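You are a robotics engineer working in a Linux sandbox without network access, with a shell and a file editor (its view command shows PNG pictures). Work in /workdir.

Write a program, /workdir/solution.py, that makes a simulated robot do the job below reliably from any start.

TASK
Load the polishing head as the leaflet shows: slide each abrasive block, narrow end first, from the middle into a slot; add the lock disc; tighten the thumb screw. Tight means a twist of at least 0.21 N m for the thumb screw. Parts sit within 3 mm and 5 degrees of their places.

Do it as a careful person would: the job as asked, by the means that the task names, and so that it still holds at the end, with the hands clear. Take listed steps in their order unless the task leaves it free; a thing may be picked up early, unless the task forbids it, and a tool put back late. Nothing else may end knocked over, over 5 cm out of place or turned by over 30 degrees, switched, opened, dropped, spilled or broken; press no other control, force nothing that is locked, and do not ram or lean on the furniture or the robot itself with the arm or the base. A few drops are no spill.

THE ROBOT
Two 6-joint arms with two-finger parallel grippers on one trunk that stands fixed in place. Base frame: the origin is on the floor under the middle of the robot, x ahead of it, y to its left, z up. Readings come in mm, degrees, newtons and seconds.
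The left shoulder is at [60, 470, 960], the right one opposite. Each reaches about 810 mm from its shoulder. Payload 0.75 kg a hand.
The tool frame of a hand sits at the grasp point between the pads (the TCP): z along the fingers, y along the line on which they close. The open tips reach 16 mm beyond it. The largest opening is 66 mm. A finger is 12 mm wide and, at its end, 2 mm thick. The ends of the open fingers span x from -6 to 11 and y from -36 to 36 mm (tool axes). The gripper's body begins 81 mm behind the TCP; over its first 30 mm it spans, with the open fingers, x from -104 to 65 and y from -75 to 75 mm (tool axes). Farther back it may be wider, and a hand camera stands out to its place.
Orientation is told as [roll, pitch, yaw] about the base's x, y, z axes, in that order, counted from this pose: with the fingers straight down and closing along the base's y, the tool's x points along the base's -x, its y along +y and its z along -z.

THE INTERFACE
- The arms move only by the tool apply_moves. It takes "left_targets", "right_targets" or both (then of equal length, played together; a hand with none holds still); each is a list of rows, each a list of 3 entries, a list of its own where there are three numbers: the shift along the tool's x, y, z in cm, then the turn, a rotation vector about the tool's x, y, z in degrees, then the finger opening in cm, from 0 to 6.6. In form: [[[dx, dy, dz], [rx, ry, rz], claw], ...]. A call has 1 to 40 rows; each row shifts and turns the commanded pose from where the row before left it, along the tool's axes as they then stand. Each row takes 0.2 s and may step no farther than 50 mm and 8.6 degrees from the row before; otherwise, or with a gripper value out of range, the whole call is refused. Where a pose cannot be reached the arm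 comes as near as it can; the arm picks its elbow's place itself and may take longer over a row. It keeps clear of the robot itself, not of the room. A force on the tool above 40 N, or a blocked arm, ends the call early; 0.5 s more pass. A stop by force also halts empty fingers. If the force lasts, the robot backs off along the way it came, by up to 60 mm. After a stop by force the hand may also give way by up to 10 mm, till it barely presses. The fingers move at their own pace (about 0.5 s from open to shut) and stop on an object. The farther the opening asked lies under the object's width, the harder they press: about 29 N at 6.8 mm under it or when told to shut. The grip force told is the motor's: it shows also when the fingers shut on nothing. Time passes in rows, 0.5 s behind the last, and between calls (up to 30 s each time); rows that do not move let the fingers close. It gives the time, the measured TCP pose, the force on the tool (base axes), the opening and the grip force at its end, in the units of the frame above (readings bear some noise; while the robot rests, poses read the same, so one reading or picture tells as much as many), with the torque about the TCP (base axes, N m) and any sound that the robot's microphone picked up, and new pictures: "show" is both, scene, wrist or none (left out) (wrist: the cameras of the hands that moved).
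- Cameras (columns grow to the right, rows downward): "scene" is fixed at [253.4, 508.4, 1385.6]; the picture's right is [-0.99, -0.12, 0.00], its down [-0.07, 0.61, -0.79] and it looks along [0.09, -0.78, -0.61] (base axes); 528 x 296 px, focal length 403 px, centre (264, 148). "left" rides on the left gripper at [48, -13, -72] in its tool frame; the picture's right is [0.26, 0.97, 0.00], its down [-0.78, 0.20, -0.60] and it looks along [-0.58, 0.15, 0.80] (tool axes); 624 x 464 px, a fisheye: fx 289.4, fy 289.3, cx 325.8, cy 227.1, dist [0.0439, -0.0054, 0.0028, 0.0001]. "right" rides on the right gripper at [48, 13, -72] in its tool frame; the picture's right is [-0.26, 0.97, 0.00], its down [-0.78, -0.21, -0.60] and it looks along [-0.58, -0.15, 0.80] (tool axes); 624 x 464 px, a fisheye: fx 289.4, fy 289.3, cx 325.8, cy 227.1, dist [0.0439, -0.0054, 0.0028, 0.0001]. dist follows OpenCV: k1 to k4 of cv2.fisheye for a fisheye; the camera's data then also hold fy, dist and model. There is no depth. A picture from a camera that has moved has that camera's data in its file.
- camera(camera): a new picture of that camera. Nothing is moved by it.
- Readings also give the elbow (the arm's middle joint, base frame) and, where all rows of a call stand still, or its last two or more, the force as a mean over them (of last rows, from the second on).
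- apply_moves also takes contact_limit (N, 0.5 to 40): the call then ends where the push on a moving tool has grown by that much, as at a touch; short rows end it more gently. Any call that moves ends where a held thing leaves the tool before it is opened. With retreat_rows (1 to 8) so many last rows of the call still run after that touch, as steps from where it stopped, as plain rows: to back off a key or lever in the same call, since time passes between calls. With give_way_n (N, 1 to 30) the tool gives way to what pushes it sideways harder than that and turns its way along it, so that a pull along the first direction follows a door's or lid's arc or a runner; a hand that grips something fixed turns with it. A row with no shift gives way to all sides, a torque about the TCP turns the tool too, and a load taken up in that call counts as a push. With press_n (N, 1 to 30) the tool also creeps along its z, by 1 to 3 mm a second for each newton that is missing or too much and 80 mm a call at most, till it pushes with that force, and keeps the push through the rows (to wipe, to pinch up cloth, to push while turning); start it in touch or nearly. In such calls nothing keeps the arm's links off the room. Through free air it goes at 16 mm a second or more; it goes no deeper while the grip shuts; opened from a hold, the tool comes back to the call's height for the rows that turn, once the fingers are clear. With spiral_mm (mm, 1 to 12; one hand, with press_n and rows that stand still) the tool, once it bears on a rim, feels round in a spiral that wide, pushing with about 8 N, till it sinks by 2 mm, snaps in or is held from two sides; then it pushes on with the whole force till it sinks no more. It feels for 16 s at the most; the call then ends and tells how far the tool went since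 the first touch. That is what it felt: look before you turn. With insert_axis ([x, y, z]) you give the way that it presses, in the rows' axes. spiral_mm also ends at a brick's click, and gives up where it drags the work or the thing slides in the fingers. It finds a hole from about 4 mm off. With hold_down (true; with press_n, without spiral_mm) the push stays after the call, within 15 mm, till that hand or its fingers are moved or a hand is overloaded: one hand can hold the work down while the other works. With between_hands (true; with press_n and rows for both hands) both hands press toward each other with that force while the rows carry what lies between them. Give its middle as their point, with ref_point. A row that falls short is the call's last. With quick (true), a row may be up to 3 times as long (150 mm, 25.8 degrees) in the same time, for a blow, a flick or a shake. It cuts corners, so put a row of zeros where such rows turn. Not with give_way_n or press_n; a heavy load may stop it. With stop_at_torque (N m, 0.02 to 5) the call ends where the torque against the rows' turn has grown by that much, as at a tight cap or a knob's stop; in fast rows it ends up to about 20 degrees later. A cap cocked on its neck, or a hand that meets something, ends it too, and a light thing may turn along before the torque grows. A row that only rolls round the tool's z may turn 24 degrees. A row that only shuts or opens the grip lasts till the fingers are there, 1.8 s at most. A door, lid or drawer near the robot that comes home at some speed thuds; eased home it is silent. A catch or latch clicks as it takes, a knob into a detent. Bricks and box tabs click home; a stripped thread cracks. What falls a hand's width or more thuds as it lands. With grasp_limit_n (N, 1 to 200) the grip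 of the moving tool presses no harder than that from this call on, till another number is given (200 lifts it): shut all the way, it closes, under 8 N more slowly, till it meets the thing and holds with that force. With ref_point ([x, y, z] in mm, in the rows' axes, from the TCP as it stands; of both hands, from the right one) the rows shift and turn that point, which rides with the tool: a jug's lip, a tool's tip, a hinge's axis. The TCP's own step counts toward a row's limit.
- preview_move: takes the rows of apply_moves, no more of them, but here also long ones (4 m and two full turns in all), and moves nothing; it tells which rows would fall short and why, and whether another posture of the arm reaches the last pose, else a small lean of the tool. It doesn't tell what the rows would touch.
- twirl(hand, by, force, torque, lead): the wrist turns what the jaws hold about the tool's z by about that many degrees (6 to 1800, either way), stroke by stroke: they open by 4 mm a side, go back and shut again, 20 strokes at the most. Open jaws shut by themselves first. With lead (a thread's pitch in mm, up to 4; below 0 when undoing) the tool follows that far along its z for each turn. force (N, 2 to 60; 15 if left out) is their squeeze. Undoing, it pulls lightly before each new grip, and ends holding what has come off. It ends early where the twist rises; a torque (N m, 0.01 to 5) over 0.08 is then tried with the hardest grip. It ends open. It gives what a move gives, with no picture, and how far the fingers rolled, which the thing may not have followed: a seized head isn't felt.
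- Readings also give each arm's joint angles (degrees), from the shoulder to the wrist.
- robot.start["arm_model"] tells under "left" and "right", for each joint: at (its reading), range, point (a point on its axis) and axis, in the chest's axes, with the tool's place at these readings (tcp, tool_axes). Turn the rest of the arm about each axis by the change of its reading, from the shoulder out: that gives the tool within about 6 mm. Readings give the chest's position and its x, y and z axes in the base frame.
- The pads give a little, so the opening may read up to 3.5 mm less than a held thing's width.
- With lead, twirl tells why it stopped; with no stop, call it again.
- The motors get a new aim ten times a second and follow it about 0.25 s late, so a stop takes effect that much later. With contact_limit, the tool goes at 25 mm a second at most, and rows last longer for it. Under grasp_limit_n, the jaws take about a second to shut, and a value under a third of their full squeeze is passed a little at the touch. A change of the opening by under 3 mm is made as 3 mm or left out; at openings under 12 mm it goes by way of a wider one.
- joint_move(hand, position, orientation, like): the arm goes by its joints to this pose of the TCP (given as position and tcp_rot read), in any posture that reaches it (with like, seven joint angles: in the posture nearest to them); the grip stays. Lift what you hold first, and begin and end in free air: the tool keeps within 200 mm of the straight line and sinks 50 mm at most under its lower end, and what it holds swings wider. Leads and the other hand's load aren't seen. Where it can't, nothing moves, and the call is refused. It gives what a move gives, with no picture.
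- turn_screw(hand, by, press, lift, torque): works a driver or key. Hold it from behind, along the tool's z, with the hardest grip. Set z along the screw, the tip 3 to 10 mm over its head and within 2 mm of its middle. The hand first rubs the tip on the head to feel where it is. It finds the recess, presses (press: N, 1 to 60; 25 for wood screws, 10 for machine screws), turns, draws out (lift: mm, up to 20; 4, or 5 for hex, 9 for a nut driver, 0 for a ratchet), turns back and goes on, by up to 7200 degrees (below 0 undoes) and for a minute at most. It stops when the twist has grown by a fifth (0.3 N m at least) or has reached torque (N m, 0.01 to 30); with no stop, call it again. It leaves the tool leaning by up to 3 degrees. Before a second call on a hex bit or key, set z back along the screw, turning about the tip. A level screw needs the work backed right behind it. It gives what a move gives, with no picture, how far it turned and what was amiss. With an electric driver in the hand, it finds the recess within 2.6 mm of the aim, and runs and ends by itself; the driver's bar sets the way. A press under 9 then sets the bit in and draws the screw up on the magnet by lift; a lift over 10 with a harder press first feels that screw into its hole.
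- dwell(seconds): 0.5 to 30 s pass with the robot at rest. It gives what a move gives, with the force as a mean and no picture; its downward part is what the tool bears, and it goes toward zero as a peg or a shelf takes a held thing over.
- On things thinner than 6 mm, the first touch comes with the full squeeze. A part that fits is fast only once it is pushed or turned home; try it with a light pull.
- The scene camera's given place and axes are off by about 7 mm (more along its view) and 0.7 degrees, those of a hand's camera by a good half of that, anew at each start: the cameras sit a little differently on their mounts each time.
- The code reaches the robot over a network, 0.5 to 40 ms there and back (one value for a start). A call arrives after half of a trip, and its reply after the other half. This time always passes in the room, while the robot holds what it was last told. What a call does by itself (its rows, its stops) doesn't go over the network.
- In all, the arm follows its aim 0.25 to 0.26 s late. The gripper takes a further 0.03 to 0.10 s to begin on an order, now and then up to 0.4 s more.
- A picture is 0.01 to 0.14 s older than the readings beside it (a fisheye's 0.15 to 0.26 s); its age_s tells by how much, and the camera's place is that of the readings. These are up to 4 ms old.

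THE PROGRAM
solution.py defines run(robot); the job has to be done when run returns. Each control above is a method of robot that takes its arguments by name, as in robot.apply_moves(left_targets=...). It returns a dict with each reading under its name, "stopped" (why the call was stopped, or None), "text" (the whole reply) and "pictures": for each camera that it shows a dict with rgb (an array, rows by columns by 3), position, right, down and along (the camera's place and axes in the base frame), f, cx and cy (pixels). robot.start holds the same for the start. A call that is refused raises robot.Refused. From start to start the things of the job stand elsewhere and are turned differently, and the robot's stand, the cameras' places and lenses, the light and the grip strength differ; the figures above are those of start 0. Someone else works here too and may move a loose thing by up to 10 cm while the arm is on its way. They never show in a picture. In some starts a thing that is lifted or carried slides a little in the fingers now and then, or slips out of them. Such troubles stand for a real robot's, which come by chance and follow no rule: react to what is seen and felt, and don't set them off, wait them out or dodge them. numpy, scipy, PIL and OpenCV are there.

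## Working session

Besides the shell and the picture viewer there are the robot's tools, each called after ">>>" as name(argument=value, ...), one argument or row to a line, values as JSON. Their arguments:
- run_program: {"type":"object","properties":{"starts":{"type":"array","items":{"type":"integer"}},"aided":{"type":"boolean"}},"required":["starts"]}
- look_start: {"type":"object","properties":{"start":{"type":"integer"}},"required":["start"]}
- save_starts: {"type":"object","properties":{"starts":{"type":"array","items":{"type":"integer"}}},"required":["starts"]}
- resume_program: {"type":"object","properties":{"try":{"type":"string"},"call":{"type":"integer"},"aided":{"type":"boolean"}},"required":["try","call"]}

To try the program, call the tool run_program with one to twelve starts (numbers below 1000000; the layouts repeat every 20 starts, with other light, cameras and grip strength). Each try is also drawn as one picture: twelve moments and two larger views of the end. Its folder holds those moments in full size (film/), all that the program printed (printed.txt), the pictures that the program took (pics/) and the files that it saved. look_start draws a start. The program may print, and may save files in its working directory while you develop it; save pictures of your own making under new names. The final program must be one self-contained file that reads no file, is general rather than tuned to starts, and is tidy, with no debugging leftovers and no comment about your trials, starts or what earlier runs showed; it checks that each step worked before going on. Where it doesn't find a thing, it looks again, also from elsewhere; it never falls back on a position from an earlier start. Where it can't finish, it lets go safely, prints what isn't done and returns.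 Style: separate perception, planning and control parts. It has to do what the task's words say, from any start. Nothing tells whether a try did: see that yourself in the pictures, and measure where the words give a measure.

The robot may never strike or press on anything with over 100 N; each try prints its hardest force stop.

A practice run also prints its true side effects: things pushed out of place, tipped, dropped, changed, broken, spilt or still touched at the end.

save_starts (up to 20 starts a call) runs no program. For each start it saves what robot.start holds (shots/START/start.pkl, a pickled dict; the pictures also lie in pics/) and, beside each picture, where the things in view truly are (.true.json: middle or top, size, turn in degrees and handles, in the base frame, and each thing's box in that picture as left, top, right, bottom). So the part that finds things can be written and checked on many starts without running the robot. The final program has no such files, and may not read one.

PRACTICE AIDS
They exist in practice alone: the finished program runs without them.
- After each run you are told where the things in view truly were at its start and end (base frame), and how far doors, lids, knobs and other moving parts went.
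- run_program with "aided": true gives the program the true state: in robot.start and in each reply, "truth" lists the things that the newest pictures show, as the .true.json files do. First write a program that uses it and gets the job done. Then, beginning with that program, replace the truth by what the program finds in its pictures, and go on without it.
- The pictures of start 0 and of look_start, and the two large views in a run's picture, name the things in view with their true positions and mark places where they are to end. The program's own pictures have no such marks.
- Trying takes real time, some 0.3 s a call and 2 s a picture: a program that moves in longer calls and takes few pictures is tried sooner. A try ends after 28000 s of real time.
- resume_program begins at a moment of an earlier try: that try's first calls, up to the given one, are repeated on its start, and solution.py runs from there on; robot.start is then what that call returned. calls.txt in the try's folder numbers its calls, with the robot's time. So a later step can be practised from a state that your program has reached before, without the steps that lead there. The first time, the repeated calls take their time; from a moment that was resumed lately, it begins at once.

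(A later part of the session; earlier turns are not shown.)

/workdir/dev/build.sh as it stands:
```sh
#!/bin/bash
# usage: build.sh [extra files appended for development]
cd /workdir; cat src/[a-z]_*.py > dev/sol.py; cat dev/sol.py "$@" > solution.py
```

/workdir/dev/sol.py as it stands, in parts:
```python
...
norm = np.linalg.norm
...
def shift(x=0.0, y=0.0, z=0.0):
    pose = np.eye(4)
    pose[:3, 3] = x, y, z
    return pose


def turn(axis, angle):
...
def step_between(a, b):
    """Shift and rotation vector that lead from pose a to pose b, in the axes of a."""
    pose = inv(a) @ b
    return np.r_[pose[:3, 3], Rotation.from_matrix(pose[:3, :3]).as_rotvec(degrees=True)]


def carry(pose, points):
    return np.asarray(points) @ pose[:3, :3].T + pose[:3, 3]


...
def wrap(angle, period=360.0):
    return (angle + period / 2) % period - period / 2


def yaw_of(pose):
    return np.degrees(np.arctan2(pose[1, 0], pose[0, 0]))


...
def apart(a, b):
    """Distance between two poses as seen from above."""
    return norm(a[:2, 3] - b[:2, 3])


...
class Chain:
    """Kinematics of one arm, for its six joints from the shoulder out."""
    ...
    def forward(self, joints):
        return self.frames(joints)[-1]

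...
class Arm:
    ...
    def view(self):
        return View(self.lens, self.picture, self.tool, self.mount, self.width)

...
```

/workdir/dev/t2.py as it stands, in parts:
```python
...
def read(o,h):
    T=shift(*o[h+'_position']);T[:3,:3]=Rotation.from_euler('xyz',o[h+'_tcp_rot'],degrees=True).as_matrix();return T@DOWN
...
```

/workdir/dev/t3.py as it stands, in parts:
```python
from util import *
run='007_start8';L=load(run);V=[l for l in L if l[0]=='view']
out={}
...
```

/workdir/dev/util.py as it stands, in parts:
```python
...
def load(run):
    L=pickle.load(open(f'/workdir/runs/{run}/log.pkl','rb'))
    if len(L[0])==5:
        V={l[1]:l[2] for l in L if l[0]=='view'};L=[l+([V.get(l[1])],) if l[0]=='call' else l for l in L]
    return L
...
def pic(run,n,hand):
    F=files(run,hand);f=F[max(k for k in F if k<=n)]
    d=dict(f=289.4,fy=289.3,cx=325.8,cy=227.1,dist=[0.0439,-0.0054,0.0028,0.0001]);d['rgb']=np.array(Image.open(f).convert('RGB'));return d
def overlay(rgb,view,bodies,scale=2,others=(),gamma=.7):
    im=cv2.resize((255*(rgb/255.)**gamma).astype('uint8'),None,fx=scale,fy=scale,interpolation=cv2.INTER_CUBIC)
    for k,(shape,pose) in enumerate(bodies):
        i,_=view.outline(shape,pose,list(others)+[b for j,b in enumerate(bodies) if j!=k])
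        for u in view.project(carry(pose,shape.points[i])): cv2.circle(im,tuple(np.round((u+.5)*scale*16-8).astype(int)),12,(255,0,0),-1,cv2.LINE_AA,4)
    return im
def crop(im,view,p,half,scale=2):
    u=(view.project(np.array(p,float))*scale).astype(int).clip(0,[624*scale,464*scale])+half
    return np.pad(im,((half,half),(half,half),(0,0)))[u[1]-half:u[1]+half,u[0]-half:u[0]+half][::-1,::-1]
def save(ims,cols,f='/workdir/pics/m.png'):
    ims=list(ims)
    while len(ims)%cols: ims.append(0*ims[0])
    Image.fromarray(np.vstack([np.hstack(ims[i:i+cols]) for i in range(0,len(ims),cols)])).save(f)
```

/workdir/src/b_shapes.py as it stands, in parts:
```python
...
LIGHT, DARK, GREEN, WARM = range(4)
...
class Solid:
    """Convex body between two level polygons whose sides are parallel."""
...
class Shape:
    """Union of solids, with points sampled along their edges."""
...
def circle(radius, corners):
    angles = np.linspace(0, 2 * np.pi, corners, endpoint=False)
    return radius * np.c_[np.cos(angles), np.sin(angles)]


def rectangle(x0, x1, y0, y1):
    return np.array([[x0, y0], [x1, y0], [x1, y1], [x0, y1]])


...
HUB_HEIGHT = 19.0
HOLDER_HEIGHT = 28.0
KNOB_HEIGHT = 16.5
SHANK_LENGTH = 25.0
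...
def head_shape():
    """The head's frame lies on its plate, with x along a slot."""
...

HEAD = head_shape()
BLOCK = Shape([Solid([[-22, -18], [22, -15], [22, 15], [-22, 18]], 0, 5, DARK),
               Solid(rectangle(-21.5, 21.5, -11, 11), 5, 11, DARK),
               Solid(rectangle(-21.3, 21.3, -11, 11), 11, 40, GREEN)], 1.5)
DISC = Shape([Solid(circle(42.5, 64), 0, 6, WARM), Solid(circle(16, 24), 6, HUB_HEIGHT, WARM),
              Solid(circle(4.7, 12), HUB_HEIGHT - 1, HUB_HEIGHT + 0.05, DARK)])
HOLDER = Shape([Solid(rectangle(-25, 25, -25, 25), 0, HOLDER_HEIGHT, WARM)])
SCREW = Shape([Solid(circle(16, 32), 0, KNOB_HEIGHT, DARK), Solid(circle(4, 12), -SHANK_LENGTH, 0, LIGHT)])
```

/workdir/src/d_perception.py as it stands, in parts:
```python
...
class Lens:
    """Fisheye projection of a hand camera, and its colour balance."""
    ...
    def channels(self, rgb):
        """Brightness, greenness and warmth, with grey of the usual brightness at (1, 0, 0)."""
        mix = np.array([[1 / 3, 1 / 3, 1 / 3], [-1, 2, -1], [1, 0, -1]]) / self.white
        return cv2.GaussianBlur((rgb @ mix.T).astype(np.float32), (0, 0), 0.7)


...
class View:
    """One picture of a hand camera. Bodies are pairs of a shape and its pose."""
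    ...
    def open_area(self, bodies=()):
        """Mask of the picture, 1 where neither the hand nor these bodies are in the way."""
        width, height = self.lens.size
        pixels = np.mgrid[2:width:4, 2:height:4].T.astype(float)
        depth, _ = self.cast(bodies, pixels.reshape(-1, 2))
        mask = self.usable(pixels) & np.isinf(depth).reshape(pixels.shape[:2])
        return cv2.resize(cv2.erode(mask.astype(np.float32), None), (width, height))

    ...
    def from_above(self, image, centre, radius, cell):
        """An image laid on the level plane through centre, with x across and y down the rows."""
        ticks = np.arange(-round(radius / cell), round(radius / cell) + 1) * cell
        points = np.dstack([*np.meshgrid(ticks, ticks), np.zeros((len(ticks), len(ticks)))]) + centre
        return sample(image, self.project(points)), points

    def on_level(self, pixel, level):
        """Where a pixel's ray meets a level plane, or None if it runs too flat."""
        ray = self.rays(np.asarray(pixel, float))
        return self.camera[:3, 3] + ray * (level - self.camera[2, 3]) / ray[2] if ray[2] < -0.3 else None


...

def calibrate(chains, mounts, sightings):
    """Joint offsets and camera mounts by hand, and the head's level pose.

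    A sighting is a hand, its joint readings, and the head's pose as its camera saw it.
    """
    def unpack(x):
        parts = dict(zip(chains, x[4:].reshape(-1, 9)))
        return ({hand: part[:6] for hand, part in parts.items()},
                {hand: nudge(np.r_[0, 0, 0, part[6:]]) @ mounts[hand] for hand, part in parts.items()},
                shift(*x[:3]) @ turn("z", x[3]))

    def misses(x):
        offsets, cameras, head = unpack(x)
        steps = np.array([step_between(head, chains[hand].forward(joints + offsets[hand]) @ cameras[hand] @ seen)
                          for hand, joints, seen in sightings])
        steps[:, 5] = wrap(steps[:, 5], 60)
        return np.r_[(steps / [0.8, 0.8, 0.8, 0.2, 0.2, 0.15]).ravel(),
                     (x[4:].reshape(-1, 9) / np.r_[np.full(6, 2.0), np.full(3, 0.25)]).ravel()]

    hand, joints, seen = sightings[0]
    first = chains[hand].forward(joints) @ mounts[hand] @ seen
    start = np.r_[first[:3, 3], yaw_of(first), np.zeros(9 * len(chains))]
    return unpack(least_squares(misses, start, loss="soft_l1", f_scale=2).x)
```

>>> run_program(
  starts=[9],
)

```text
start 9: the program ran to its end; ended at 233 s after 146 calls; force stops 0; side effects: none; picture: runs/008_start9/film.png
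truly, at the start (base frame, mm): abrasive block middle [288.0, 96.0, 740.0], turned -74.0 degrees; abrasive block middle [305.0, 14.0, 740.0], turned -33.0 degrees; abrasive block middle [285.0, -85.0, 740.0], turned -99.0 degrees; abrasive block middle [332.0, -183.0, 740.0], turned -13.0 degrees; abrasive block middle [295.0, -277.0, 740.0], turned 9.0 degrees; abrasive block middle [341.0, -336.0, 740.0], turned -7.0 degrees; lock disc middle [415.0, 5.0, 729.0], turned -82.0 degrees; thumb screw middle [400.0, 124.0, 744.0], turned -105.0 degrees; screw holder middle [400.0, 124.0, 734.0], turned -102.0 degrees; polishing head middle [475.0, -160.0, 746.0], turned -90.0 degrees; laid stone strip middle [553.0, 52.0, 728.0], turned 44.0 degrees; laid stone strip middle [566.0, 104.0, 728.0], turned -46.0 degrees; laid stone strip middle [577.0, 51.0, 728.0], turned 44.0 degrees; laid stone strip middle [555.0, 157.0, 728.0], turned 44.0 degrees; laid stone strip middle [590.0, 104.0, 728.0], turned -46.0 degrees; laid stone strip middle [601.0, 51.0, 728.0], turned 44.0 degrees
truly, at the end (base frame, mm): abrasive block middle [288.0, 96.0, 740.0], turned -74.0 degrees; abrasive block middle [305.0, 14.0, 740.0], turned -33.0 degrees; abrasive block middle [285.0, -85.0, 740.0], turned -99.0 degrees; abrasive block middle [332.0, -183.0, 740.0], turned -13.0 degrees; abrasive block middle [295.0, -277.0, 740.0], turned 9.0 degrees; abrasive block middle [341.0, -336.0, 740.0], turned -7.0 degrees; lock disc middle [415.0, 5.0, 729.0], turned -82.0 degrees; thumb screw middle [400.0, 124.0, 744.0], turned -105.0 degrees; polishing head middle [475.0, -160.0, 746.0], turned -90.0 degrees; leaflet middle [722.0, -196.0, 853.0], turned -88.0 degrees; laid stone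 strip middle [553.0, 52.0, 728.0], turned 44.0 degrees; laid stone strip middle [577.0, 51.0, 728.0], turned 44.0 degrees; laid stone strip middle [601.0, 51.0, 728.0], turned 44.0 degrees; laid stone strip middle [624.0, 50.0, 728.0], turned 44.0 degrees; laid stone strip middle [648.0, 50.0, 728.0], turned 44.0 degrees; laid stone strip middle [566.0, 104.0, 728.0], turned -46.0 degrees
calls 146 robot time 233.3 cpu 1
```

```bash
cd /workdir/dev; cat > t5.py <<'E'
from util import *
L=[l for l in load('008_start9') if l[0]=='srv'];c=Chain('right')
for mode in range(3):
    R=[l for l in L if l[1]==mode][4:]
    a,goal,cmd,b,b2=(np.array([l[k] for l in R]) for k in(2,3,4,5,6))
    d=goal-a;print('mode',mode,'tip err median/90%',np.percentile([norm(step_between(c.forward(x),c.forward(y))[:3]) for x,y in zip(b,goal)],[50,90]),'err sd',(b-goal).std(0),'creep*dir',((b2-b)*np.sign(d)).mean(0),R[-1][7],R[-1][8])
    for j in range(6):
        print('  ',j,[f'{(cmd-b)[m,j].mean():.2f}±{(cmd-b)[m,j].std():.2f}' for m in(d[:,j]>.3,(d[:,j]>.03)&(d[:,j]<.3),(d[:,j]<-.03)&(d[:,j]>-.3),d[:,j]<-.3) if m.any()])
for l in [l for l in L if l[1]==0][8:28]: print(l[3]-l[2],l[5]-l[2],l[4]-l[5])
E
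python3 t5.py
```

```text
mode 0 tip err median/90% [1.2  2.05] err sd [0.12 0.15 0.27 0.18 0.29 0.22] creep*dir [0. 0. 0. 0. 0. 0.] [-0.18 -1.17  0.1   0.82 -0.38  0.59] [0.23 0.71 0.4  0.13 0.06 0.21]
   0 ['0.13±0.09', '0.29±0.04', '-0.36±0.00', '-0.34±0.07']
   1 ['-0.27±0.17', '-0.26±0.18', '-1.58±0.16', '-1.79±0.19']
   2 ['0.30±0.20', '0.33±0.12', '-0.09±0.15', '-0.51±0.21']
   3 ['1.08±0.20', '1.08±0.08', '0.90±0.21', '0.78±0.15']
   4 ['-0.17±0.33', '-0.18±0.26', '-0.20±0.20', '-0.39±0.28']
   5 ['1.09±0.16', '0.97±0.11', '0.62±0.23', '0.60±0.22']
mode 1 tip err median/90% [1.52 2.3 ] err sd [0.09 0.16 0.21 0.18 0.25 0.19] creep*dir [0. 0. 0. 0. 0. 0.] [-0.12 -1.13 -0.04  0.75  0.11  0.64] [0.25 0.77 0.36 0.11 0.1  0.16]
   0 ['0.16±0.07', '0.19±0.05', '-0.39±0.02', '-0.36±0.07']
   1 ['-0.37±0.11', '-0.52±0.07', '-1.84±0.10', '-1.92±0.16']
   2 ['0.54±0.20', '0.48±0.15', '-0.16±0.15', '-0.32±0.21']
   3 ['0.89±0.14', '0.82±0.13', '0.72±0.14', '0.65±0.14']
   4 ['-0.01±0.16', '0.14±0.25', '-0.11±0.20', '-0.28±0.24']
   5 ['0.93±0.16', '0.88±0.18', '0.52±0.12', '0.48±0.20']
mode 2 tip err median/90% [1.53 2.32] err sd [0.11 0.13 0.21 0.14 0.23 0.23] creep*dir [0.01 0.04 0.05 0.01 0.   0.01] [-0.09 -1.16 -0.13  0.4  -0.15  0.48] [0.22 0.76 0.29 0.15 0.07 0.21]
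   0 ['0.16±0.13', '0.20±0.08', '-0.30±0.03', '-0.35±0.09']
   1 ['-0.45±0.12', '-0.47±0.12', '-1.95±0.10', '-1.95±0.09']
   2 ['0.26±0.26', '0.24±0.16', '-0.53±0.04', '-0.45±0.13']
   3 ['0.82±0.12', '0.75±0.10', '0.59±0.11', '0.47±0.10']
   4 ['0.28±0.25', '0.23±0.25', '0.05±0.08', '-0.00±0.06']
   5 ['0.80±0.17', '0.70±0.01', '0.10±0.05', '0.39±0.19']
[ 0.99  0.73  0.32 -0.81 -0.64  0.13] [ 1.14  0.59  0.13 -0.96 -0.71  0.37] [ 0.05 -0.06  0.36  0.9  -0.43  0.83]
[-1.42 -0.59  0.04  0.99 -0.11 -0.73] [-1.48 -0.33 -0.04  1.13  0.04 -0.77] [-0.31 -1.58  0.41  0.85 -0.59  0.47]
[-0.01 -1.02  1.06 -0.55  0.22 -0.01] [-0.06 -1.09  1.33 -0.3  -0.01 -0.16] [-0.03 -1.45 -0.04  0.51 -0.31  0.78]
[ 0.55  0.97 -1.22 -0.28  0.05  0.4 ] [ 0.41  0.8  -1.11 -0.21  0.23  0.58] [ 0.29 -0.04 -0.61  0.53 -0.55  0.85]
[ 0.51 -0.4   0.88 -0.53 -0.59  0.28] [ 0.6  -0.22  0.56 -0.79 -0.64  0.38] [ 0.15 -1.6   0.32  0.84 -0.49  0.9 ]
[-0.69  0.49 -0.74  0.96  0.4  -0.83] [-0.53  0.33 -0.46  0.75  0.14 -0.3 ] [-0.45 -0.05 -0.61  1.26 -0.08  0.18]
[-0.93  0.24  0.04  1.08 -0.14  0.64] [-0.93  0.23 -0.09  1.09 -0.06  0.18] [-0.4  -0.11  0.26  1.15 -0.44  1.17]
[ 0.73 -0.13 -0.29 -0.9   0.42 -0.4 ] [ 0.57 -0.03 -0.71 -0.95  0.95 -0.4 ] [ 0.26 -1.64  0.1   1.13 -0.61  0.66]
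[ 0.29 -0.69 -0.32 -0.68 -0.27  0.44] [ 0.2  -0.53 -0.22 -0.38 -0.51  0.33] [ 0.32 -1.76 -0.13  0.78 -0.27  1.22]
[-0.03  0.03  0.84  0.34 -0.16 -0.4 ] [ 0.01 -0.05  1.17  0.18 -0.54 -0.25] [-0.32 -0.25  0.29  1.32  0.11  0.54]
[-1.36  0.47 -0.81  0.42  0.44 -0.12] [-1.35  0.36 -0.6   0.66  0.37 -0.38] [-0.34 -0.23 -0.41  1.08  0.1   0.93]
[ 1.44 -0.23  0.35 -0.2   0.24  0.32] [ 1.61 -0.15  0.32 -0.38  0.17  0.64] [ 0.08 -1.81  0.28  1.05  0.14  1.09]
[ 0.2   0.53 -0.13 -0.78 -0.14 -0.96] [ 0.09  0.5  -0.19 -0.51  0.14 -1.14] [ 0.22 -0.27 -0.36  0.73 -0.21  0.93]
[-0.57 -0.43 -0.07  0.43 -0.35  0.69] [-0.56 -0.26 -0.27  0.37 -0.1   0.62] [-0.37 -1.92 -0.11  1.11 -0.34  1.32]
[0.42 0.59 0.27 0.84 0.74 0.72] [0.55 0.55 0.12 0.44 0.79 1.09] [ 0.08 -0.41  0.47  1.47 -0.17  0.84]
[-0.7  -0.58  0.22 -0.17 -0.84 -1.01] [-0.73 -0.63  0.42 -0.02 -1.3  -1.32] [-0.38 -1.87  0.12  0.93  0.11  0.89]
[ 0.58 -0.34 -1.4  -0.27 -0.08  0.91] [ 0.65 -0.19 -1.54 -0.42  0.17  0.99] [ 0.05 -2.06 -0.32  1.14 -0.17  1.15]
[-0.3   0.07  1.16  0.13  0.24 -0.95] [-0.47  0.07  0.89  0.5   0.4  -0.74] [-0.28 -0.51  0.45  0.99 -0.23  0.61]
[ 0.39 -0.07 -0.31 -1.73  0.15 -0.17] [ 0.44 -0.35  0.12 -1.78 -0.3  -0.25] [ 0.12 -1.71 -0.75  0.85  0.18  0.65]
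[-0.31  0.3   0.55  1.48  0.15  0.03] [-0.45  0.42  0.26  1.53  0.48  0.02] [-0.2  -0.42  0.3   0.97 -0.33  0.97]
```

```bash
cd /workdir/dev; cat > t6.py <<'E'
from util import *
A=load('008_start9');c=Chain('right');rows=[];last=None
for l in A:
    if l[0]=='call': last=l[4]
    if l[0]=='srv': rows.append((l,np.array(last['right_joint angles'])[[0,1,3,4,5,6]]))
D=np.array([l[6]-q for l,q in rows]);print('pose-derived minus joint reading',D.mean(0),D.std(0))
for mode in(0,1):
    R=[l for l,q in rows if l[1]==mode][4:]
    a,goal,cmd,b=(np.array([l[k] for l in R]) for k in(2,3,4,5));d=goal-a;s=np.sign(d)
    res=[]
    for j in range(6):
        X=np.c_[np.ones(len(d)),s[:,j],np.arange(len(d))];y=(cmd-b)[:,j];r=y-X@np.linalg.lstsq(X,y,rcond=None)[0];res.append(r)
        X2=np.c_[X,d,s];k=np.linalg.lstsq(X2,y,rcond=None)[0];print(j,r.std().round(2),(y-X2@k).std().round(2),k[3:])
    res=np.array(res).T;print(np.corrcoef(res.T))
    print('cart',np.array([step_between(c.forward(x),c.forward(x+r)) for x,r in zip(b,res)]).std(0))
    for j in(1,2,4):
        o=np.argsort(b[:,j]);print(j,' '.join(f'{b[i,j]:.2f}:{res[i,j]:+.2f}' for i in o))
E
python3 t6.py
```

```text
pose-derived minus joint reading [ 0.   -0.11  0.14 -0.   -0.08  0.04] [0.03 0.05 0.06 0.05 0.06 0.05]
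0 0.1 0.08 [-0.06 -0.16  0.06 -0.02  0.02 -0.01  0.14  0.07 -0.01 -0.01  0.02  0.01]
1 0.12 0.1 [-0.02  0.18  0.03 -0.   -0.11  0.13 -0.02  0.33 -0.01 -0.01  0.04 -0.07]
2 0.23 0.2 [-0.1  -0.07  0.21  0.05  0.18 -0.18  0.13  0.    0.11 -0.   -0.08  0.11]
3 0.18 0.16 [ 0.17 -0.11 -0.14 -0.05  0.02 -0.01 -0.05  0.05  0.05  0.09 -0.02  0.01]
4 0.24 0.21 [ 0.15  0.21 -0.17 -0.19  0.21  0.1  -0.18 -0.09  0.16  0.07 -0.03 -0.08]
5 0.2 0.16 [-0.02 -0.38 -0.05 -0.02 -0.09  0.22  0.03  0.18  0.03 -0.05 -0.01  0.05]
[[ 1.   -0.07  0.04 -0.46 -0.1   0.32]
 [-0.07  1.   -0.63 -0.3   0.18 -0.2 ]
 [ 0.04 -0.63  1.    0.21 -0.59 -0.03]
 [-0.46 -0.3   0.21  1.    0.15  0.1 ]
 [-0.1   0.18 -0.59  0.15  1.    0.18]
 [ 0.32 -0.2  -0.03  0.1   0.18  1.  ]]
cart [0.91 0.8  0.94 0.16 0.19 0.22]
1 40.23:+0.12 40.66:+0.26 40.66:+0.11 40.68:-0.18 40.77:-0.04 40.81:+0.00 40.82:-0.09 40.83:+0.14 40.83:+0.10 40.94:-0.27 40.98:-0.10 40.99:+0.14 41.01:-0.17 41.03:+0.08 41.06:-0.10 41.06:+0.17 41.07:-0.01 41.08:+0.09 41.08:-0.05 41.12:-0.00 41.13:-0.10 41.14:+0.10 41.16:-0.04 41.21:-0.18 41.32:-0.03 41.34:+0.01 41.37:+0.05 41.43:+0.15 41.47:-0.01 41.58:-0.03 41.65:+0.01 41.76:-0.12
2 68.47:+0.06 68.96:+0.30 68.98:+0.33 69.05:+0.23 69.27:+0.46 69.36:+0.16 69.46:-0.12 69.48:+0.26 69.48:-0.37 69.59:+0.17 69.62:-0.04 69.66:+0.48 69.66:+0.09 69.67:-0.28 69.74:+0.01 69.75:+0.08 69.75:+0.01 69.79:+0.03 69.79:+0.06 69.84:-0.00 69.94:-0.03 69.97:-0.26 69.98:-0.06 70.02:-0.18 70.07:-0.26 70.09:-0.42 70.12:+0.12 70.22:-0.03 70.48:-0.24 70.53:-0.01 70.54:-0.18 71.08:-0.37
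4 68.92:+0.33 68.95:+0.14 69.43:+0.05 69.46:+0.39 69.47:+0.22 69.48:+0.33 69.49:-0.14 69.54:+0.30 69.56:-0.12 69.63:+0.21 69.71:+0.01 69.77:-0.25 69.81:+0.29 69.83:+0.32 69.86:-0.26 69.87:+0.08 69.88:-0.02 69.90:+0.03 69.92:-0.19 70.00:+0.02 70.01:+0.35 70.02:-0.38 70.04:-0.12 70.10:-0.11 70.13:-0.22 70.14:+0.02 70.28:-0.24 70.36:+0.01 70.47:-0.52 70.51:-0.34 70.58:-0.18 70.84:-0.00
0 0.06 0.05 [-0.08 -0.01  0.06 -0.01 -0.04 -0.03  0.16  0.01 -0.02 -0.    0.03  0.02]
1 0.13 0.1 [ 0.1   0.15 -0.03  0.09 -0.07  0.07 -0.06  0.34  0.04 -0.07  0.05 -0.01]
2 0.2 0.17 [-0.13 -0.06  0.36 -0.08  0.13 -0.05  0.06 -0.02  0.09  0.1  -0.08  0.01]
3 0.14 0.13 [ 0.12  0.06 -0.02  0.02  0.07  0.02 -0.1  -0.    0.    0.05 -0.04 -0.  ]
4 0.18 0.15 [ 0.11  0.09  0.05  0.12  0.03 -0.07 -0.07 -0.02  0.02 -0.11  0.05  0.03]
5 0.16 0.1 [-0.24  0.04  0.2  -0.11  0.1   0.13  0.09 -0.02 -0.18  0.08 -0.1   0.08]
[[ 1.   -0.07  0.02 -0.58 -0.13  0.29]
 [-0.07  1.   -0.42  0.19  0.64  0.22]
 [ 0.02 -0.42  1.   -0.02 -0.55  0.08]
 [-0.58  0.19 -0.02  1.    0.1  -0.01]
 [-0.13  0.64 -0.55  0.1   1.    0.07]
 [ 0.29  0.22  0.08 -0.01  0.07  1.  ]]
cart [0.96 0.5  1.17 0.13 0.24 0.17]
1 40.19:+0.02 40.27:+0.19 40.47:-0.14 40.49:-0.04 40.56:+0.19 40.60:+0.03 40.74:-0.05 40.74:+0.22 40.79:+0.14 40.87:+0.10 40.92:+0.04 40.95:+0.18 40.97:-0.31 41.00:-0.12 41.01:-0.05 41.01:+0.07 41.02:+0.19 41.09:-0.04 41.16:-0.02 41.16:-0.07 41.29:-0.08 41.30:-0.28 41.30:-0.08 41.33:+0.00 41.36:-0.05 41.39:+0.16 41.40:-0.04 41.41:-0.13 41.54:+0.10 41.59:-0.19 41.84:+0.03 42.29:+0.02
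2 68.95:-0.10 68.97:+0.36 68.99:-0.13 69.10:-0.11 69.23:+0.09 69.25:+0.26 69.32:+0.29 69.51:-0.10 69.53:-0.02 69.56:-0.30 69.56:+0.01 69.58:+0.06 69.67:+0.15 69.68:+0.03 69.71:-0.36 69.78:+0.21 69.78:+0.29 69.80:-0.16 69.85:+0.43 69.86:+0.15 69.86:+0.03 69.92:-0.28 69.98:-0.18 70.12:+0.06 70.12:+0.01 70.20:-0.15 70.22:-0.24 70.28:-0.00 70.28:-0.27 70.28:-0.15 70.50:+0.11 70.70:+0.01
4 68.98:+0.09 69.31:+0.02 69.36:+0.32 69.38:+0.18 69.42:-0.11 69.50:+0.27 69.50:+0.26 69.51:+0.18 69.54:+0.28 69.55:+0.12 69.74:-0.04 69.74:+0.01 69.75:+0.16 69.79:-0.35 69.81:+0.09 69.82:-0.18 69.88:+0.04 69.89:-0.11 69.99:+0.07 70.05:-0.11 70.11:-0.18 70.16:-0.22 70.22:-0.15 70.22:-0.31 70.23:+0.01 70.23:-0.22 70.27:+0.01 70.30:+0.02 70.35:+0.15 70.50:-0.33 70.93:-0.05 70.99:+0.08
```

```bash
cd /workdir/dev; cat > t7.py <<'E'
from util import *
run='007_start8';V=[l for l in load(run) if l[0]=='view'];off,M,hd=pickle.load(open('t4.pkl','rb'));ims=[]
lens={h:Lens(pic(run,0,h)) for h in off}
for _,n,h,tool,_,w,q,truth in V[11:]:
    p=pic(run,n,h);v=View(lens[h],p,Chain(h).forward(q+off[h]),M[h],w)
    ims.append(cv2.resize(p['rgb'],None,fx=.5,fy=.5,interpolation=cv2.INTER_AREA)[::-1,::-1].copy());cv2.putText(ims[-1],str(n),(5,20),0,.6,(255,255,0),2)
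save(ims,6)
E
python3 t7.py
```

```text
(no output)
```

View /workdir/pics/m.png

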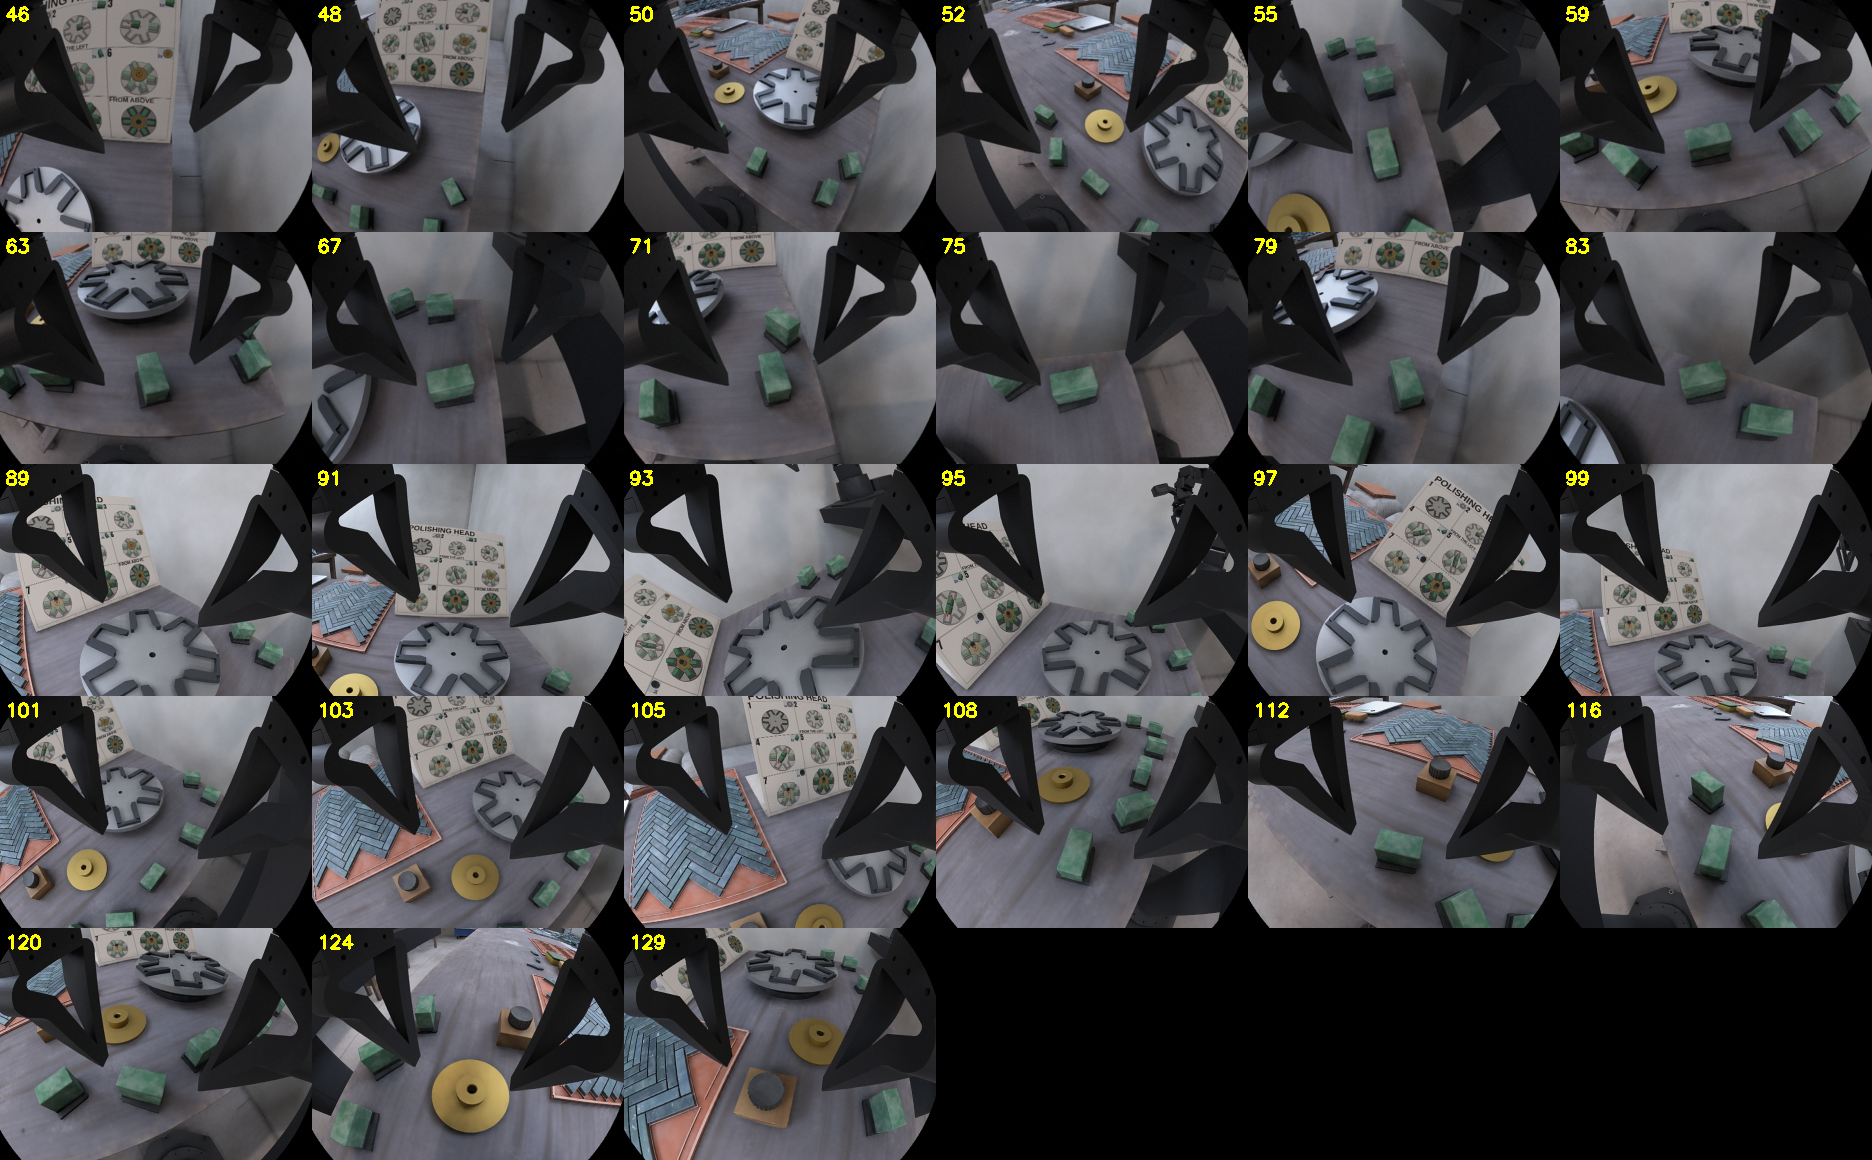

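```bash
cd /workdir/dev; cat > t8.py <<'E'
from util import *
R={}
for s in range(20):
    st=pickle.load(open(f'/workdir/shots/{s}/start.pkl','rb'))
    for h in('left','right'):
        p=st['pictures'][h];L=Lens(p);ch=L.channels(p['rgb']);gw=ch[...,1:]/(ch[...,:1]+.1)
        for t in json.load(open(f'/workdir/shots/{s}/pics/000_{h}.true.json'))['things']:
            l,u,r,b=t['box']
            if l<5 or u<5 or r>619 or b>459: continue
            a=gw[u:b,l:r].reshape(-1,2);n=t['name'].split()[-1]
            if n=='block': m=a[:,0]>.12
            elif n in('disc','holder'): m=a[:,1]>.25
            elif n=='strip': m=a[:,1]<-.05
            else: continue
            if m.mean()>.2: R.setdefault(n,[]).append(np.r_[np.percentile(a[m],[20,50,80],axis=0).T.ravel(),s])
for n,v in R.items():
    v=np.array(v);print(n,len(v),'g20 g50 g80 w20 w50 w80');print(np.percentile(v[:,:6],[0,10,50,90,100],axis=0))
E
python3 t8.py
```

```text
Traceback (most recent call last):
  File "/workdir/dev/t8.py", line 8, in <module>
    l,u,r,b=t['box']
            ~^^^^^^^
KeyError: 'box'
```

```bash
cd /workdir/dev; sed -i "s/l,u,r,b=t\['box'\]/l,u,r,b=t.get('box',[0]*4)/" t8.py; python3 t8.py
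```

```text
block 148 g20 g50 g80 w20 w50 w80
[[ 0.23  0.32  0.38 -0.15 -0.12 -0.08]
 [ 0.27  0.35  0.42 -0.12 -0.09 -0.06]
 [ 0.29  0.39  0.46 -0.1  -0.07 -0.04]
 [ 0.31  0.41  0.5  -0.09 -0.06 -0.01]
 [ 0.34  0.44  0.53 -0.02  0.01  0.05]]
disc 34 g20 g50 g80 w20 w50 w80
[[0.2  0.24 0.25 0.38 0.43 0.47]
 [0.23 0.25 0.26 0.43 0.46 0.49]
 [0.27 0.29 0.31 0.51 0.55 0.57]
 [0.29 0.31 0.32 0.57 0.59 0.61]
 [0.35 0.42 0.45 0.59 0.61 0.63]]
holder 29 g20 g50 g80 w20 w50 w80
[[-0.06 -0.04 -0.02  0.31  0.35  0.4 ]
 [-0.05 -0.02  0.    0.31  0.36  0.41]
 [-0.02  0.01  0.03  0.34  0.42  0.51]
 [-0.    0.02  0.05  0.35  0.46  0.56]
 [-0.    0.02  0.06  0.36  0.47  0.58]]
strip 142 g20 g50 g80 w20 w50 w80
[[-0.04 -0.01 -0.   -0.27 -0.26 -0.23]
 [-0.01  0.02  0.03 -0.26 -0.24 -0.22]
 [ 0.07  0.09  0.1  -0.24 -0.22 -0.19]
 [ 0.09  0.1   0.12 -0.21 -0.19 -0.14]
 [ 0.1   0.15  0.18 -0.13 -0.11 -0.09]]
```

```bash
cd /workdir; python3 - <<'E'
p='src/b_shapes.py';s=open(p).read()
a=s.index('HEAD = head_shape()')
s=s[:a]+'''HEAD = head_shape()
ABRASIVE = Solid(rectangle(-21.3, 21.3, -11, 11), 11, 40, GREEN)
BLOCK = Shape([ABRASIVE, Solid(rectangle(-21.5, 21.5, -11, 11), 5, 11, DARK),
               Solid([[-22, -18], [22, -15], [22, 15], [-22, 18]], 0, 5, DARK)], 1.5)
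DISC = Shape([Solid(circle(42.5, 64), 0, 6, WARM), Solid(circle(16, 24), 6, HUB_HEIGHT, WARM),
              Solid(circle(4.7, 12), HUB_HEIGHT - 1, HUB_HEIGHT + 0.05, DARK)])
HOLDER = Shape([Solid(rectangle(-25, 25, -25, 25), 0, HOLDER_HEIGHT, WARM),
                Solid(circle(16, 32), HOLDER_HEIGHT, HOLDER_HEIGHT + KNOB_HEIGHT, DARK)])
SCREW = Shape([Solid(circle(16, 32), 0, KNOB_HEIGHT, DARK), Solid(circle(4, 12), -SHANK_LENGTH, 0, LIGHT)])


@dataclass(frozen=True)
class Kind:
    """A kind of loose part. The first solid of its shape is the coloured one."""
    name: str
    shape: Shape
    tone: tuple          # greenness and warmth, and how far they may be off
    period: float        # turn after which its coloured solid looks the same; 0 if round


BLOCKS = Kind("abrasive block", BLOCK, (0.5, -0.05, 0.3), 180)
DISCS = Kind("lock disc", DISC, (0.34, 0.6, 0.25), 0)
HOLDERS = Kind("screw holder", HOLDER, (0.0, 0.5, 0.22), 90)


'''
open(p,'w').write(s)
p='src/d_perception.py';s=open(p).read()
a=s.index('def calibrate')
s=s[:a]+'''def tone_mask(view, kind):
    tones = view.channels[..., 1:] / (view.channels[..., :1] + 0.1)
    return norm(tones - kind.tone[:2], axis=-1) < kind.tone[2]


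def silhouette(view, solid, pose, centre, cell):
    """Template of a solid as seen on the level plane through centre: positive inside, negative around."""
    eye = view.camera[:3, 3]
    sight = carry(pose, solid.corners) - eye
    outline = (eye + sight * (centre[2] - eye[2]) / sight[:, 2:] - centre)[:, :2] / cell
    half = int(np.abs(outline).max()) + 5
    inside = np.zeros((2 * half + 1, 2 * half + 1), np.float32)
    cv2.fillConvexPoly(inside, cv2.convexHull(np.round(16 * (outline + half)).astype(np.int32)), 1, shift=4)
    ring = cv2.dilate(inside, None, iterations=3) - inside
    return (inside / inside.sum() - ring / ring.sum()) / 2


def find_parts(view, kind, level, others=()):
    """Fits of all parts of a kind that stand on a level."""
    cell, solid = 2.0, kind.shape.solids[0]
    coloured, mask = tone_mask(view, kind), view.open_area(others)
    evidence = (2 * coloured.astype(np.float32) - 1) * mask
    _, _, stats, centroids = cv2.connectedComponentsWithStats((evidence > 0.5).astype(np.uint8))
    yaws, fits = np.arange(0, max(kind.period, 1), 10), []
    for area, centroid in zip(stats[1:, cv2.CC_STAT_AREA], centroids[1:]):
        centre = view.on_level(centroid, level + solid.corners[:, 2].mean())
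        if area < 120 or centre is None or norm(centre - view.camera[:3, 3]) > 480:
            continue
        plan, points = view.from_above(evidence, centre, 130, cell)
        scores = np.array([cv2.filter2D(plan, -1, silhouette(
            view, solid, shift(*centre[:2], level) @ turn("z", yaw), centre, cell)) for yaw in yaws])
        scores[:, norm(points - centre, axis=-1) > 60] = 0
        while scores.max() > 0.45:
            which, row, column = np.unravel_index(scores.argmax(), scores.shape)
            guess = shift(*points[row, column, :2], level) @ turn("z", yaws[which])
            scores[:, norm(points - points[row, column], axis=-1) < 25] = 0
            fit = view.fit(kind.shape, guess, (8, 8, 1.5, 0.4, 0.4, 15 if kind.period else 0.01), others,
                           (6, 4, 3, 2))
            if all(apart(fit.pose, other.pose) > 20 for other in fits):
                fit.match = scores_max = 0
                fits.append(fit)
    return fits


'''+s[a:]
s=s.replace("                fit.match = scores_max = 0\n","                fit.match = top\n").replace("            guess = shift(*points[row, column, :2], level) @ turn(\"z\", yaws[which])\n","            top = scores.max()\n            guess = shift(*points[row, column, :2], level) @ turn(\"z\", yaws[which])\n")
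open(p,'w').write(s)
E
dev/build.sh; cd dev; cat > t9.py <<'E'
from util import *
run='007_start8';V=[l for l in load(run) if l[0]=='view'];off,M,hd=pickle.load(open('t4.pkl','rb'));ims=[]
lens={h:Lens(pic(run,0,h)) for h in off}
TR=list({tuple(t['centre']):t for l in V for t in l[7]}.values());keep=[]
for _,n,h,tool,_,w,q,truth in V:
    p=pic(run,n,h);v=View(lens[h],p,Chain(h).forward(q+off[h]),M[h],w);t0=time.time();out=[]
    for k in(BLOCKS,DISCS,HOLDERS):
        for f in find_parts(v,k,hd[2,3]-44,[(HEAD,hd)]):
            t=min((t for t in TR if t['name']==k.name),key=lambda t:norm(t['centre'][:2]-f.pose[:2,3]))
            e=f.pose[:3,3]-[*t['centre'][:2],hd[2,3]-44]
            out.append(f"{k.name.split()[1][:2]} {e[0]:.0f},{e[1]:.0f},{e[2]:.1f} {wrap(yaw_of(f.pose)-t['yaw'],k.period or 1e-3):.0f}° m{f.match:.2f} s{f.score:.2f}/{f.count}")
            if k is BLOCKS and norm(e)<10: keep.append((v,p,f.pose@turn('z',180*round(wrap(yaw_of(f.pose)-t['yaw'])/180)),n))
    print(n,round(time.time()-t0,1),' | '.join(out))
pickle.dump(keep,open('t9.pkl','wb'))
E
OMP_NUM_THREADS=1 python3 t9.py
```

```text
3 0.6 bl 5,-2,-1.5 1° m0.87 s0.57/184 | bl 5,-2,-2.3 0° m0.90 s0.77/182 | di 5,2,0.6 -0° m0.90 s0.64/164
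5 0.4 di 4,4,0.6 0° m0.71 s0.54/128
7 1.1 bl 3,-1,-0.7 1° m0.50 s0.68/100 | bl 3,3,-1.6 1° m0.83 s0.74/235 | bl 2,3,-0.8 -2° m0.67 s0.35/222 | bl 365,148,0.1 -11° m0.49 s0.14/254 | di 4,3,0.4 -0° m0.45 s0.59/103
9 0.6 bl 6,-3,-2.4 0° m0.59 s0.73/131 | bl 396,123,-0.1 -23° m0.52 s0.18/232 | bl 348,176,-0.4 -24° m0.49 s0.15/265
11 0.4 bl 6,-2,-1.9 -1° m0.61 s0.71/135 | di 6,2,0.9 0° m0.48 s0.67/94
13 0.8 bl 323,179,-0.1 -21° m0.45 s0.20/220 | bl 3,-1,-1.3 0° m0.54 s0.63/170 | bl 11,-22,-0.8 -1° m0.51 s0.26/221 | bl 3,4,-0.3 1° m0.80 s0.53/320 | di 5,4,0.1 -0° m0.80 s0.56/158 | ho 6,5,-0.9 0° m0.59 s0.59/200 | ho 4,-26,0.2 -8° m0.48 s0.17/209
19 0.5 
25 0.5 
31 0.3 
37 0.5 bl 343,173,-0.3 -7° m0.46 s0.21/232
43 0.6 bl 0,2,-2.7 1° m0.87 s0.69/235 | bl 0,3,-1.6 -1° m0.85 s0.66/203 | bl 2,4,-1.2 1° m0.83 s0.63/231 | bl 13,-22,0.3 14° m0.57 s0.17/226
46 0.7 
48 0.5 bl 5,-1,-0.7 0° m0.66 s0.56/182 | bl 3,0,-1.6 -0° m0.51 s0.72/141
50 0.5 bl 6,-2,-2.5 -0° m0.87 s0.59/215 | bl 7,-2,-2.7 0° m0.88 s0.65/230 | bl 4,-1,-1.4 1° m0.87 s0.67/215 | di 7,4,-0.2 -0° m0.83 s0.67/156
52 0.6 bl 5,-1,-1.1 -0° m0.85 s0.55/186 | bl 4,0,-1.3 1° m0.86 s0.60/216 | bl 5,2,-1.8 0° m0.85 s0.55/231 | di 6,0,1.5 -0° m0.87 s0.64/160 | ho 7,2,-1.1 -0° m0.48 s0.57/199
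55 0.7 bl 4,2,0.0 0° m0.46 s0.40/209 | bl 4,-6,-1.9 0° m0.91 s0.73/217 | bl 7,-7,-1.5 2° m0.63 s0.58/192 | bl 5,-7,-1.3 1° m0.89 s0.73/211
59 0.6 bl 4,0,0.6 -0° m0.52 s0.56/146 | bl 5,-1,-1.3 0° m0.86 s0.64/188 | bl 5,-4,-1.5 0° m0.73 s0.66/180 | bl 5,2,-0.8 -40° m0.55 s0.18/214 | di 8,1,-0.1 0° m0.47 s0.42/90
63 0.4 bl 4,-1,-1.0 0° m0.86 s0.73/220 | bl 6,-5,-2.6 1° m0.72 s0.53/199
67 0.5 bl 4,-2,-1.8 0° m0.87 s0.71/197 | bl 5,-5,-2.1 0° m0.89 s0.65/208 | bl -6,-0,-0.8 69° m0.59 s0.19/228
71 0.5 bl 4,1,-1.3 0° m0.49 s0.65/170 | bl 5,-1,-1.6 -0° m0.86 s0.58/221 | bl 7,-2,-2.6 -0° m0.87 s0.63/218
75 0.4 bl 5,-2,-2.3 0° m0.86 s0.63/197
79 0.6 bl 4,-0,-1.7 -0° m0.69 s0.58/143 | bl 6,-0,-2.2 0° m0.86 s0.66/220
83 0.4 bl 4,-2,-2.4 0° m0.89 s0.61/211 | bl 5,-2,-2.4 0° m0.88 s0.67/198
89 0.5 bl 3,-5,-2.9 1° m0.57 s0.71/161
91 0.3 bl 7,-5,-2.6 0° m0.67 s0.71/169
93 0.6 bl 380,83,0.2 -58° m0.47 s0.29/228 | bl 4,-8,-2.5 1° m0.91 s0.81/231 | bl 2,-8,-2.5 0° m0.76 s0.74/181
95 0.8 bl 1,-5,-3.8 1° m0.91 s0.76/230 | bl 368,125,0.0 87° m0.46 s0.16/225
97 0.7 bl 375,152,0.2 -78° m0.48 s0.26/228 | bl 366,105,0.4 -32° m0.46 s0.20/229 | bl 323,168,-1.0 -39° m0.46 s0.17/269 | di 4,2,-0.9 -0° m0.73 s0.68/127
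99 0.5 bl 5,-8,-2.4 -1° m0.93 s0.77/200 | bl 6,-8,-2.6 1° m0.90 s0.83/227 | bl 3,12,2.4 -27° m0.46 s0.21/220
101 0.7 bl 4,0,0.6 -0° m0.64 s0.71/226 | bl 5,0,-1.8 1° m0.88 s0.44/194 | bl 4,-2,-1.9 0° m0.73 s0.79/168 | bl 5,-4,-1.9 0° m0.78 s0.68/213 | bl 6,-4,-2.1 -0° m0.90 s0.81/215 | di 6,1,-0.1 -0° m0.92 s0.73/164 | ho 6,2,-1.4 1° m0.51 s0.70/197
103 0.5 bl 4,-1,-4.3 -0° m0.88 s0.75/210 | di 5,1,0.6 -0° m0.93 s0.88/181 | ho 6,2,-3.0 1° m0.55 s0.60/216
105 0.5 
108 0.7 bl 5,-1,-3.0 0° m0.87 s0.52/216 | bl 4,-3,-3.3 -0° m0.74 s0.77/182 | bl 5,-3,-0.9 0° m0.87 s0.80/261 | bl 3,-5,-0.9 0° m0.66 s0.71/183 | di 6,-2,0.3 0° m0.73 s0.70/128
112 0.5 bl 4,-1,-2.4 -1° m0.55 s0.76/138 | bl 5,-0,-3.3 0° m0.86 s0.60/199 | ho 6,-0,-0.8 0° m0.56 s0.60/204 | ho -25,-2,-0.2 1° m0.49 s0.18/193
116 0.5 bl 4,0,-2.1 -0° m0.89 s0.56/188 | bl 5,2,-3.2 -1° m0.87 s0.65/218
120 0.5 bl 6,1,-2.5 -0° m0.87 s0.59/220 | bl 5,-0,-2.5 -1° m0.89 s0.70/168 | bl 5,-2,-2.3 0° m0.60 s0.70/134 | di 6,-1,-0.0 0° m0.59 s0.64/108
124 0.5 bl 1,-1,-2.4 0° m0.59 s0.69/165 | bl 2,3,-3.0 1° m0.70 s0.61/208 | di 4,-0,1.0 0° m0.91 s0.85/165
129 0.6 di 5,-1,-0.1 -0° m0.68 s0.67/115 | ho 5,-0,-1.6 0° m0.46 s0.64/213
```

```bash
cd /workdir/dev; cat > t10.py <<'E'
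from util import *
K=pickle.load(open('t9.pkl','rb'));K=[k for k in K if norm(k[2][:3,3]-k[0].camera[:3,3])<200]
print(len(K));ims=[]
for v,p,pose,n in K[:18]:
    ims.append(crop(overlay(p['rgb'],v,[(BLOCK,pose)] if len(ims)%2 else [],scale=3),v,carry(pose,[0,0,20]),200,3))
save(ims[:12],4)
E
python3 t10.py
```

```text
18
```

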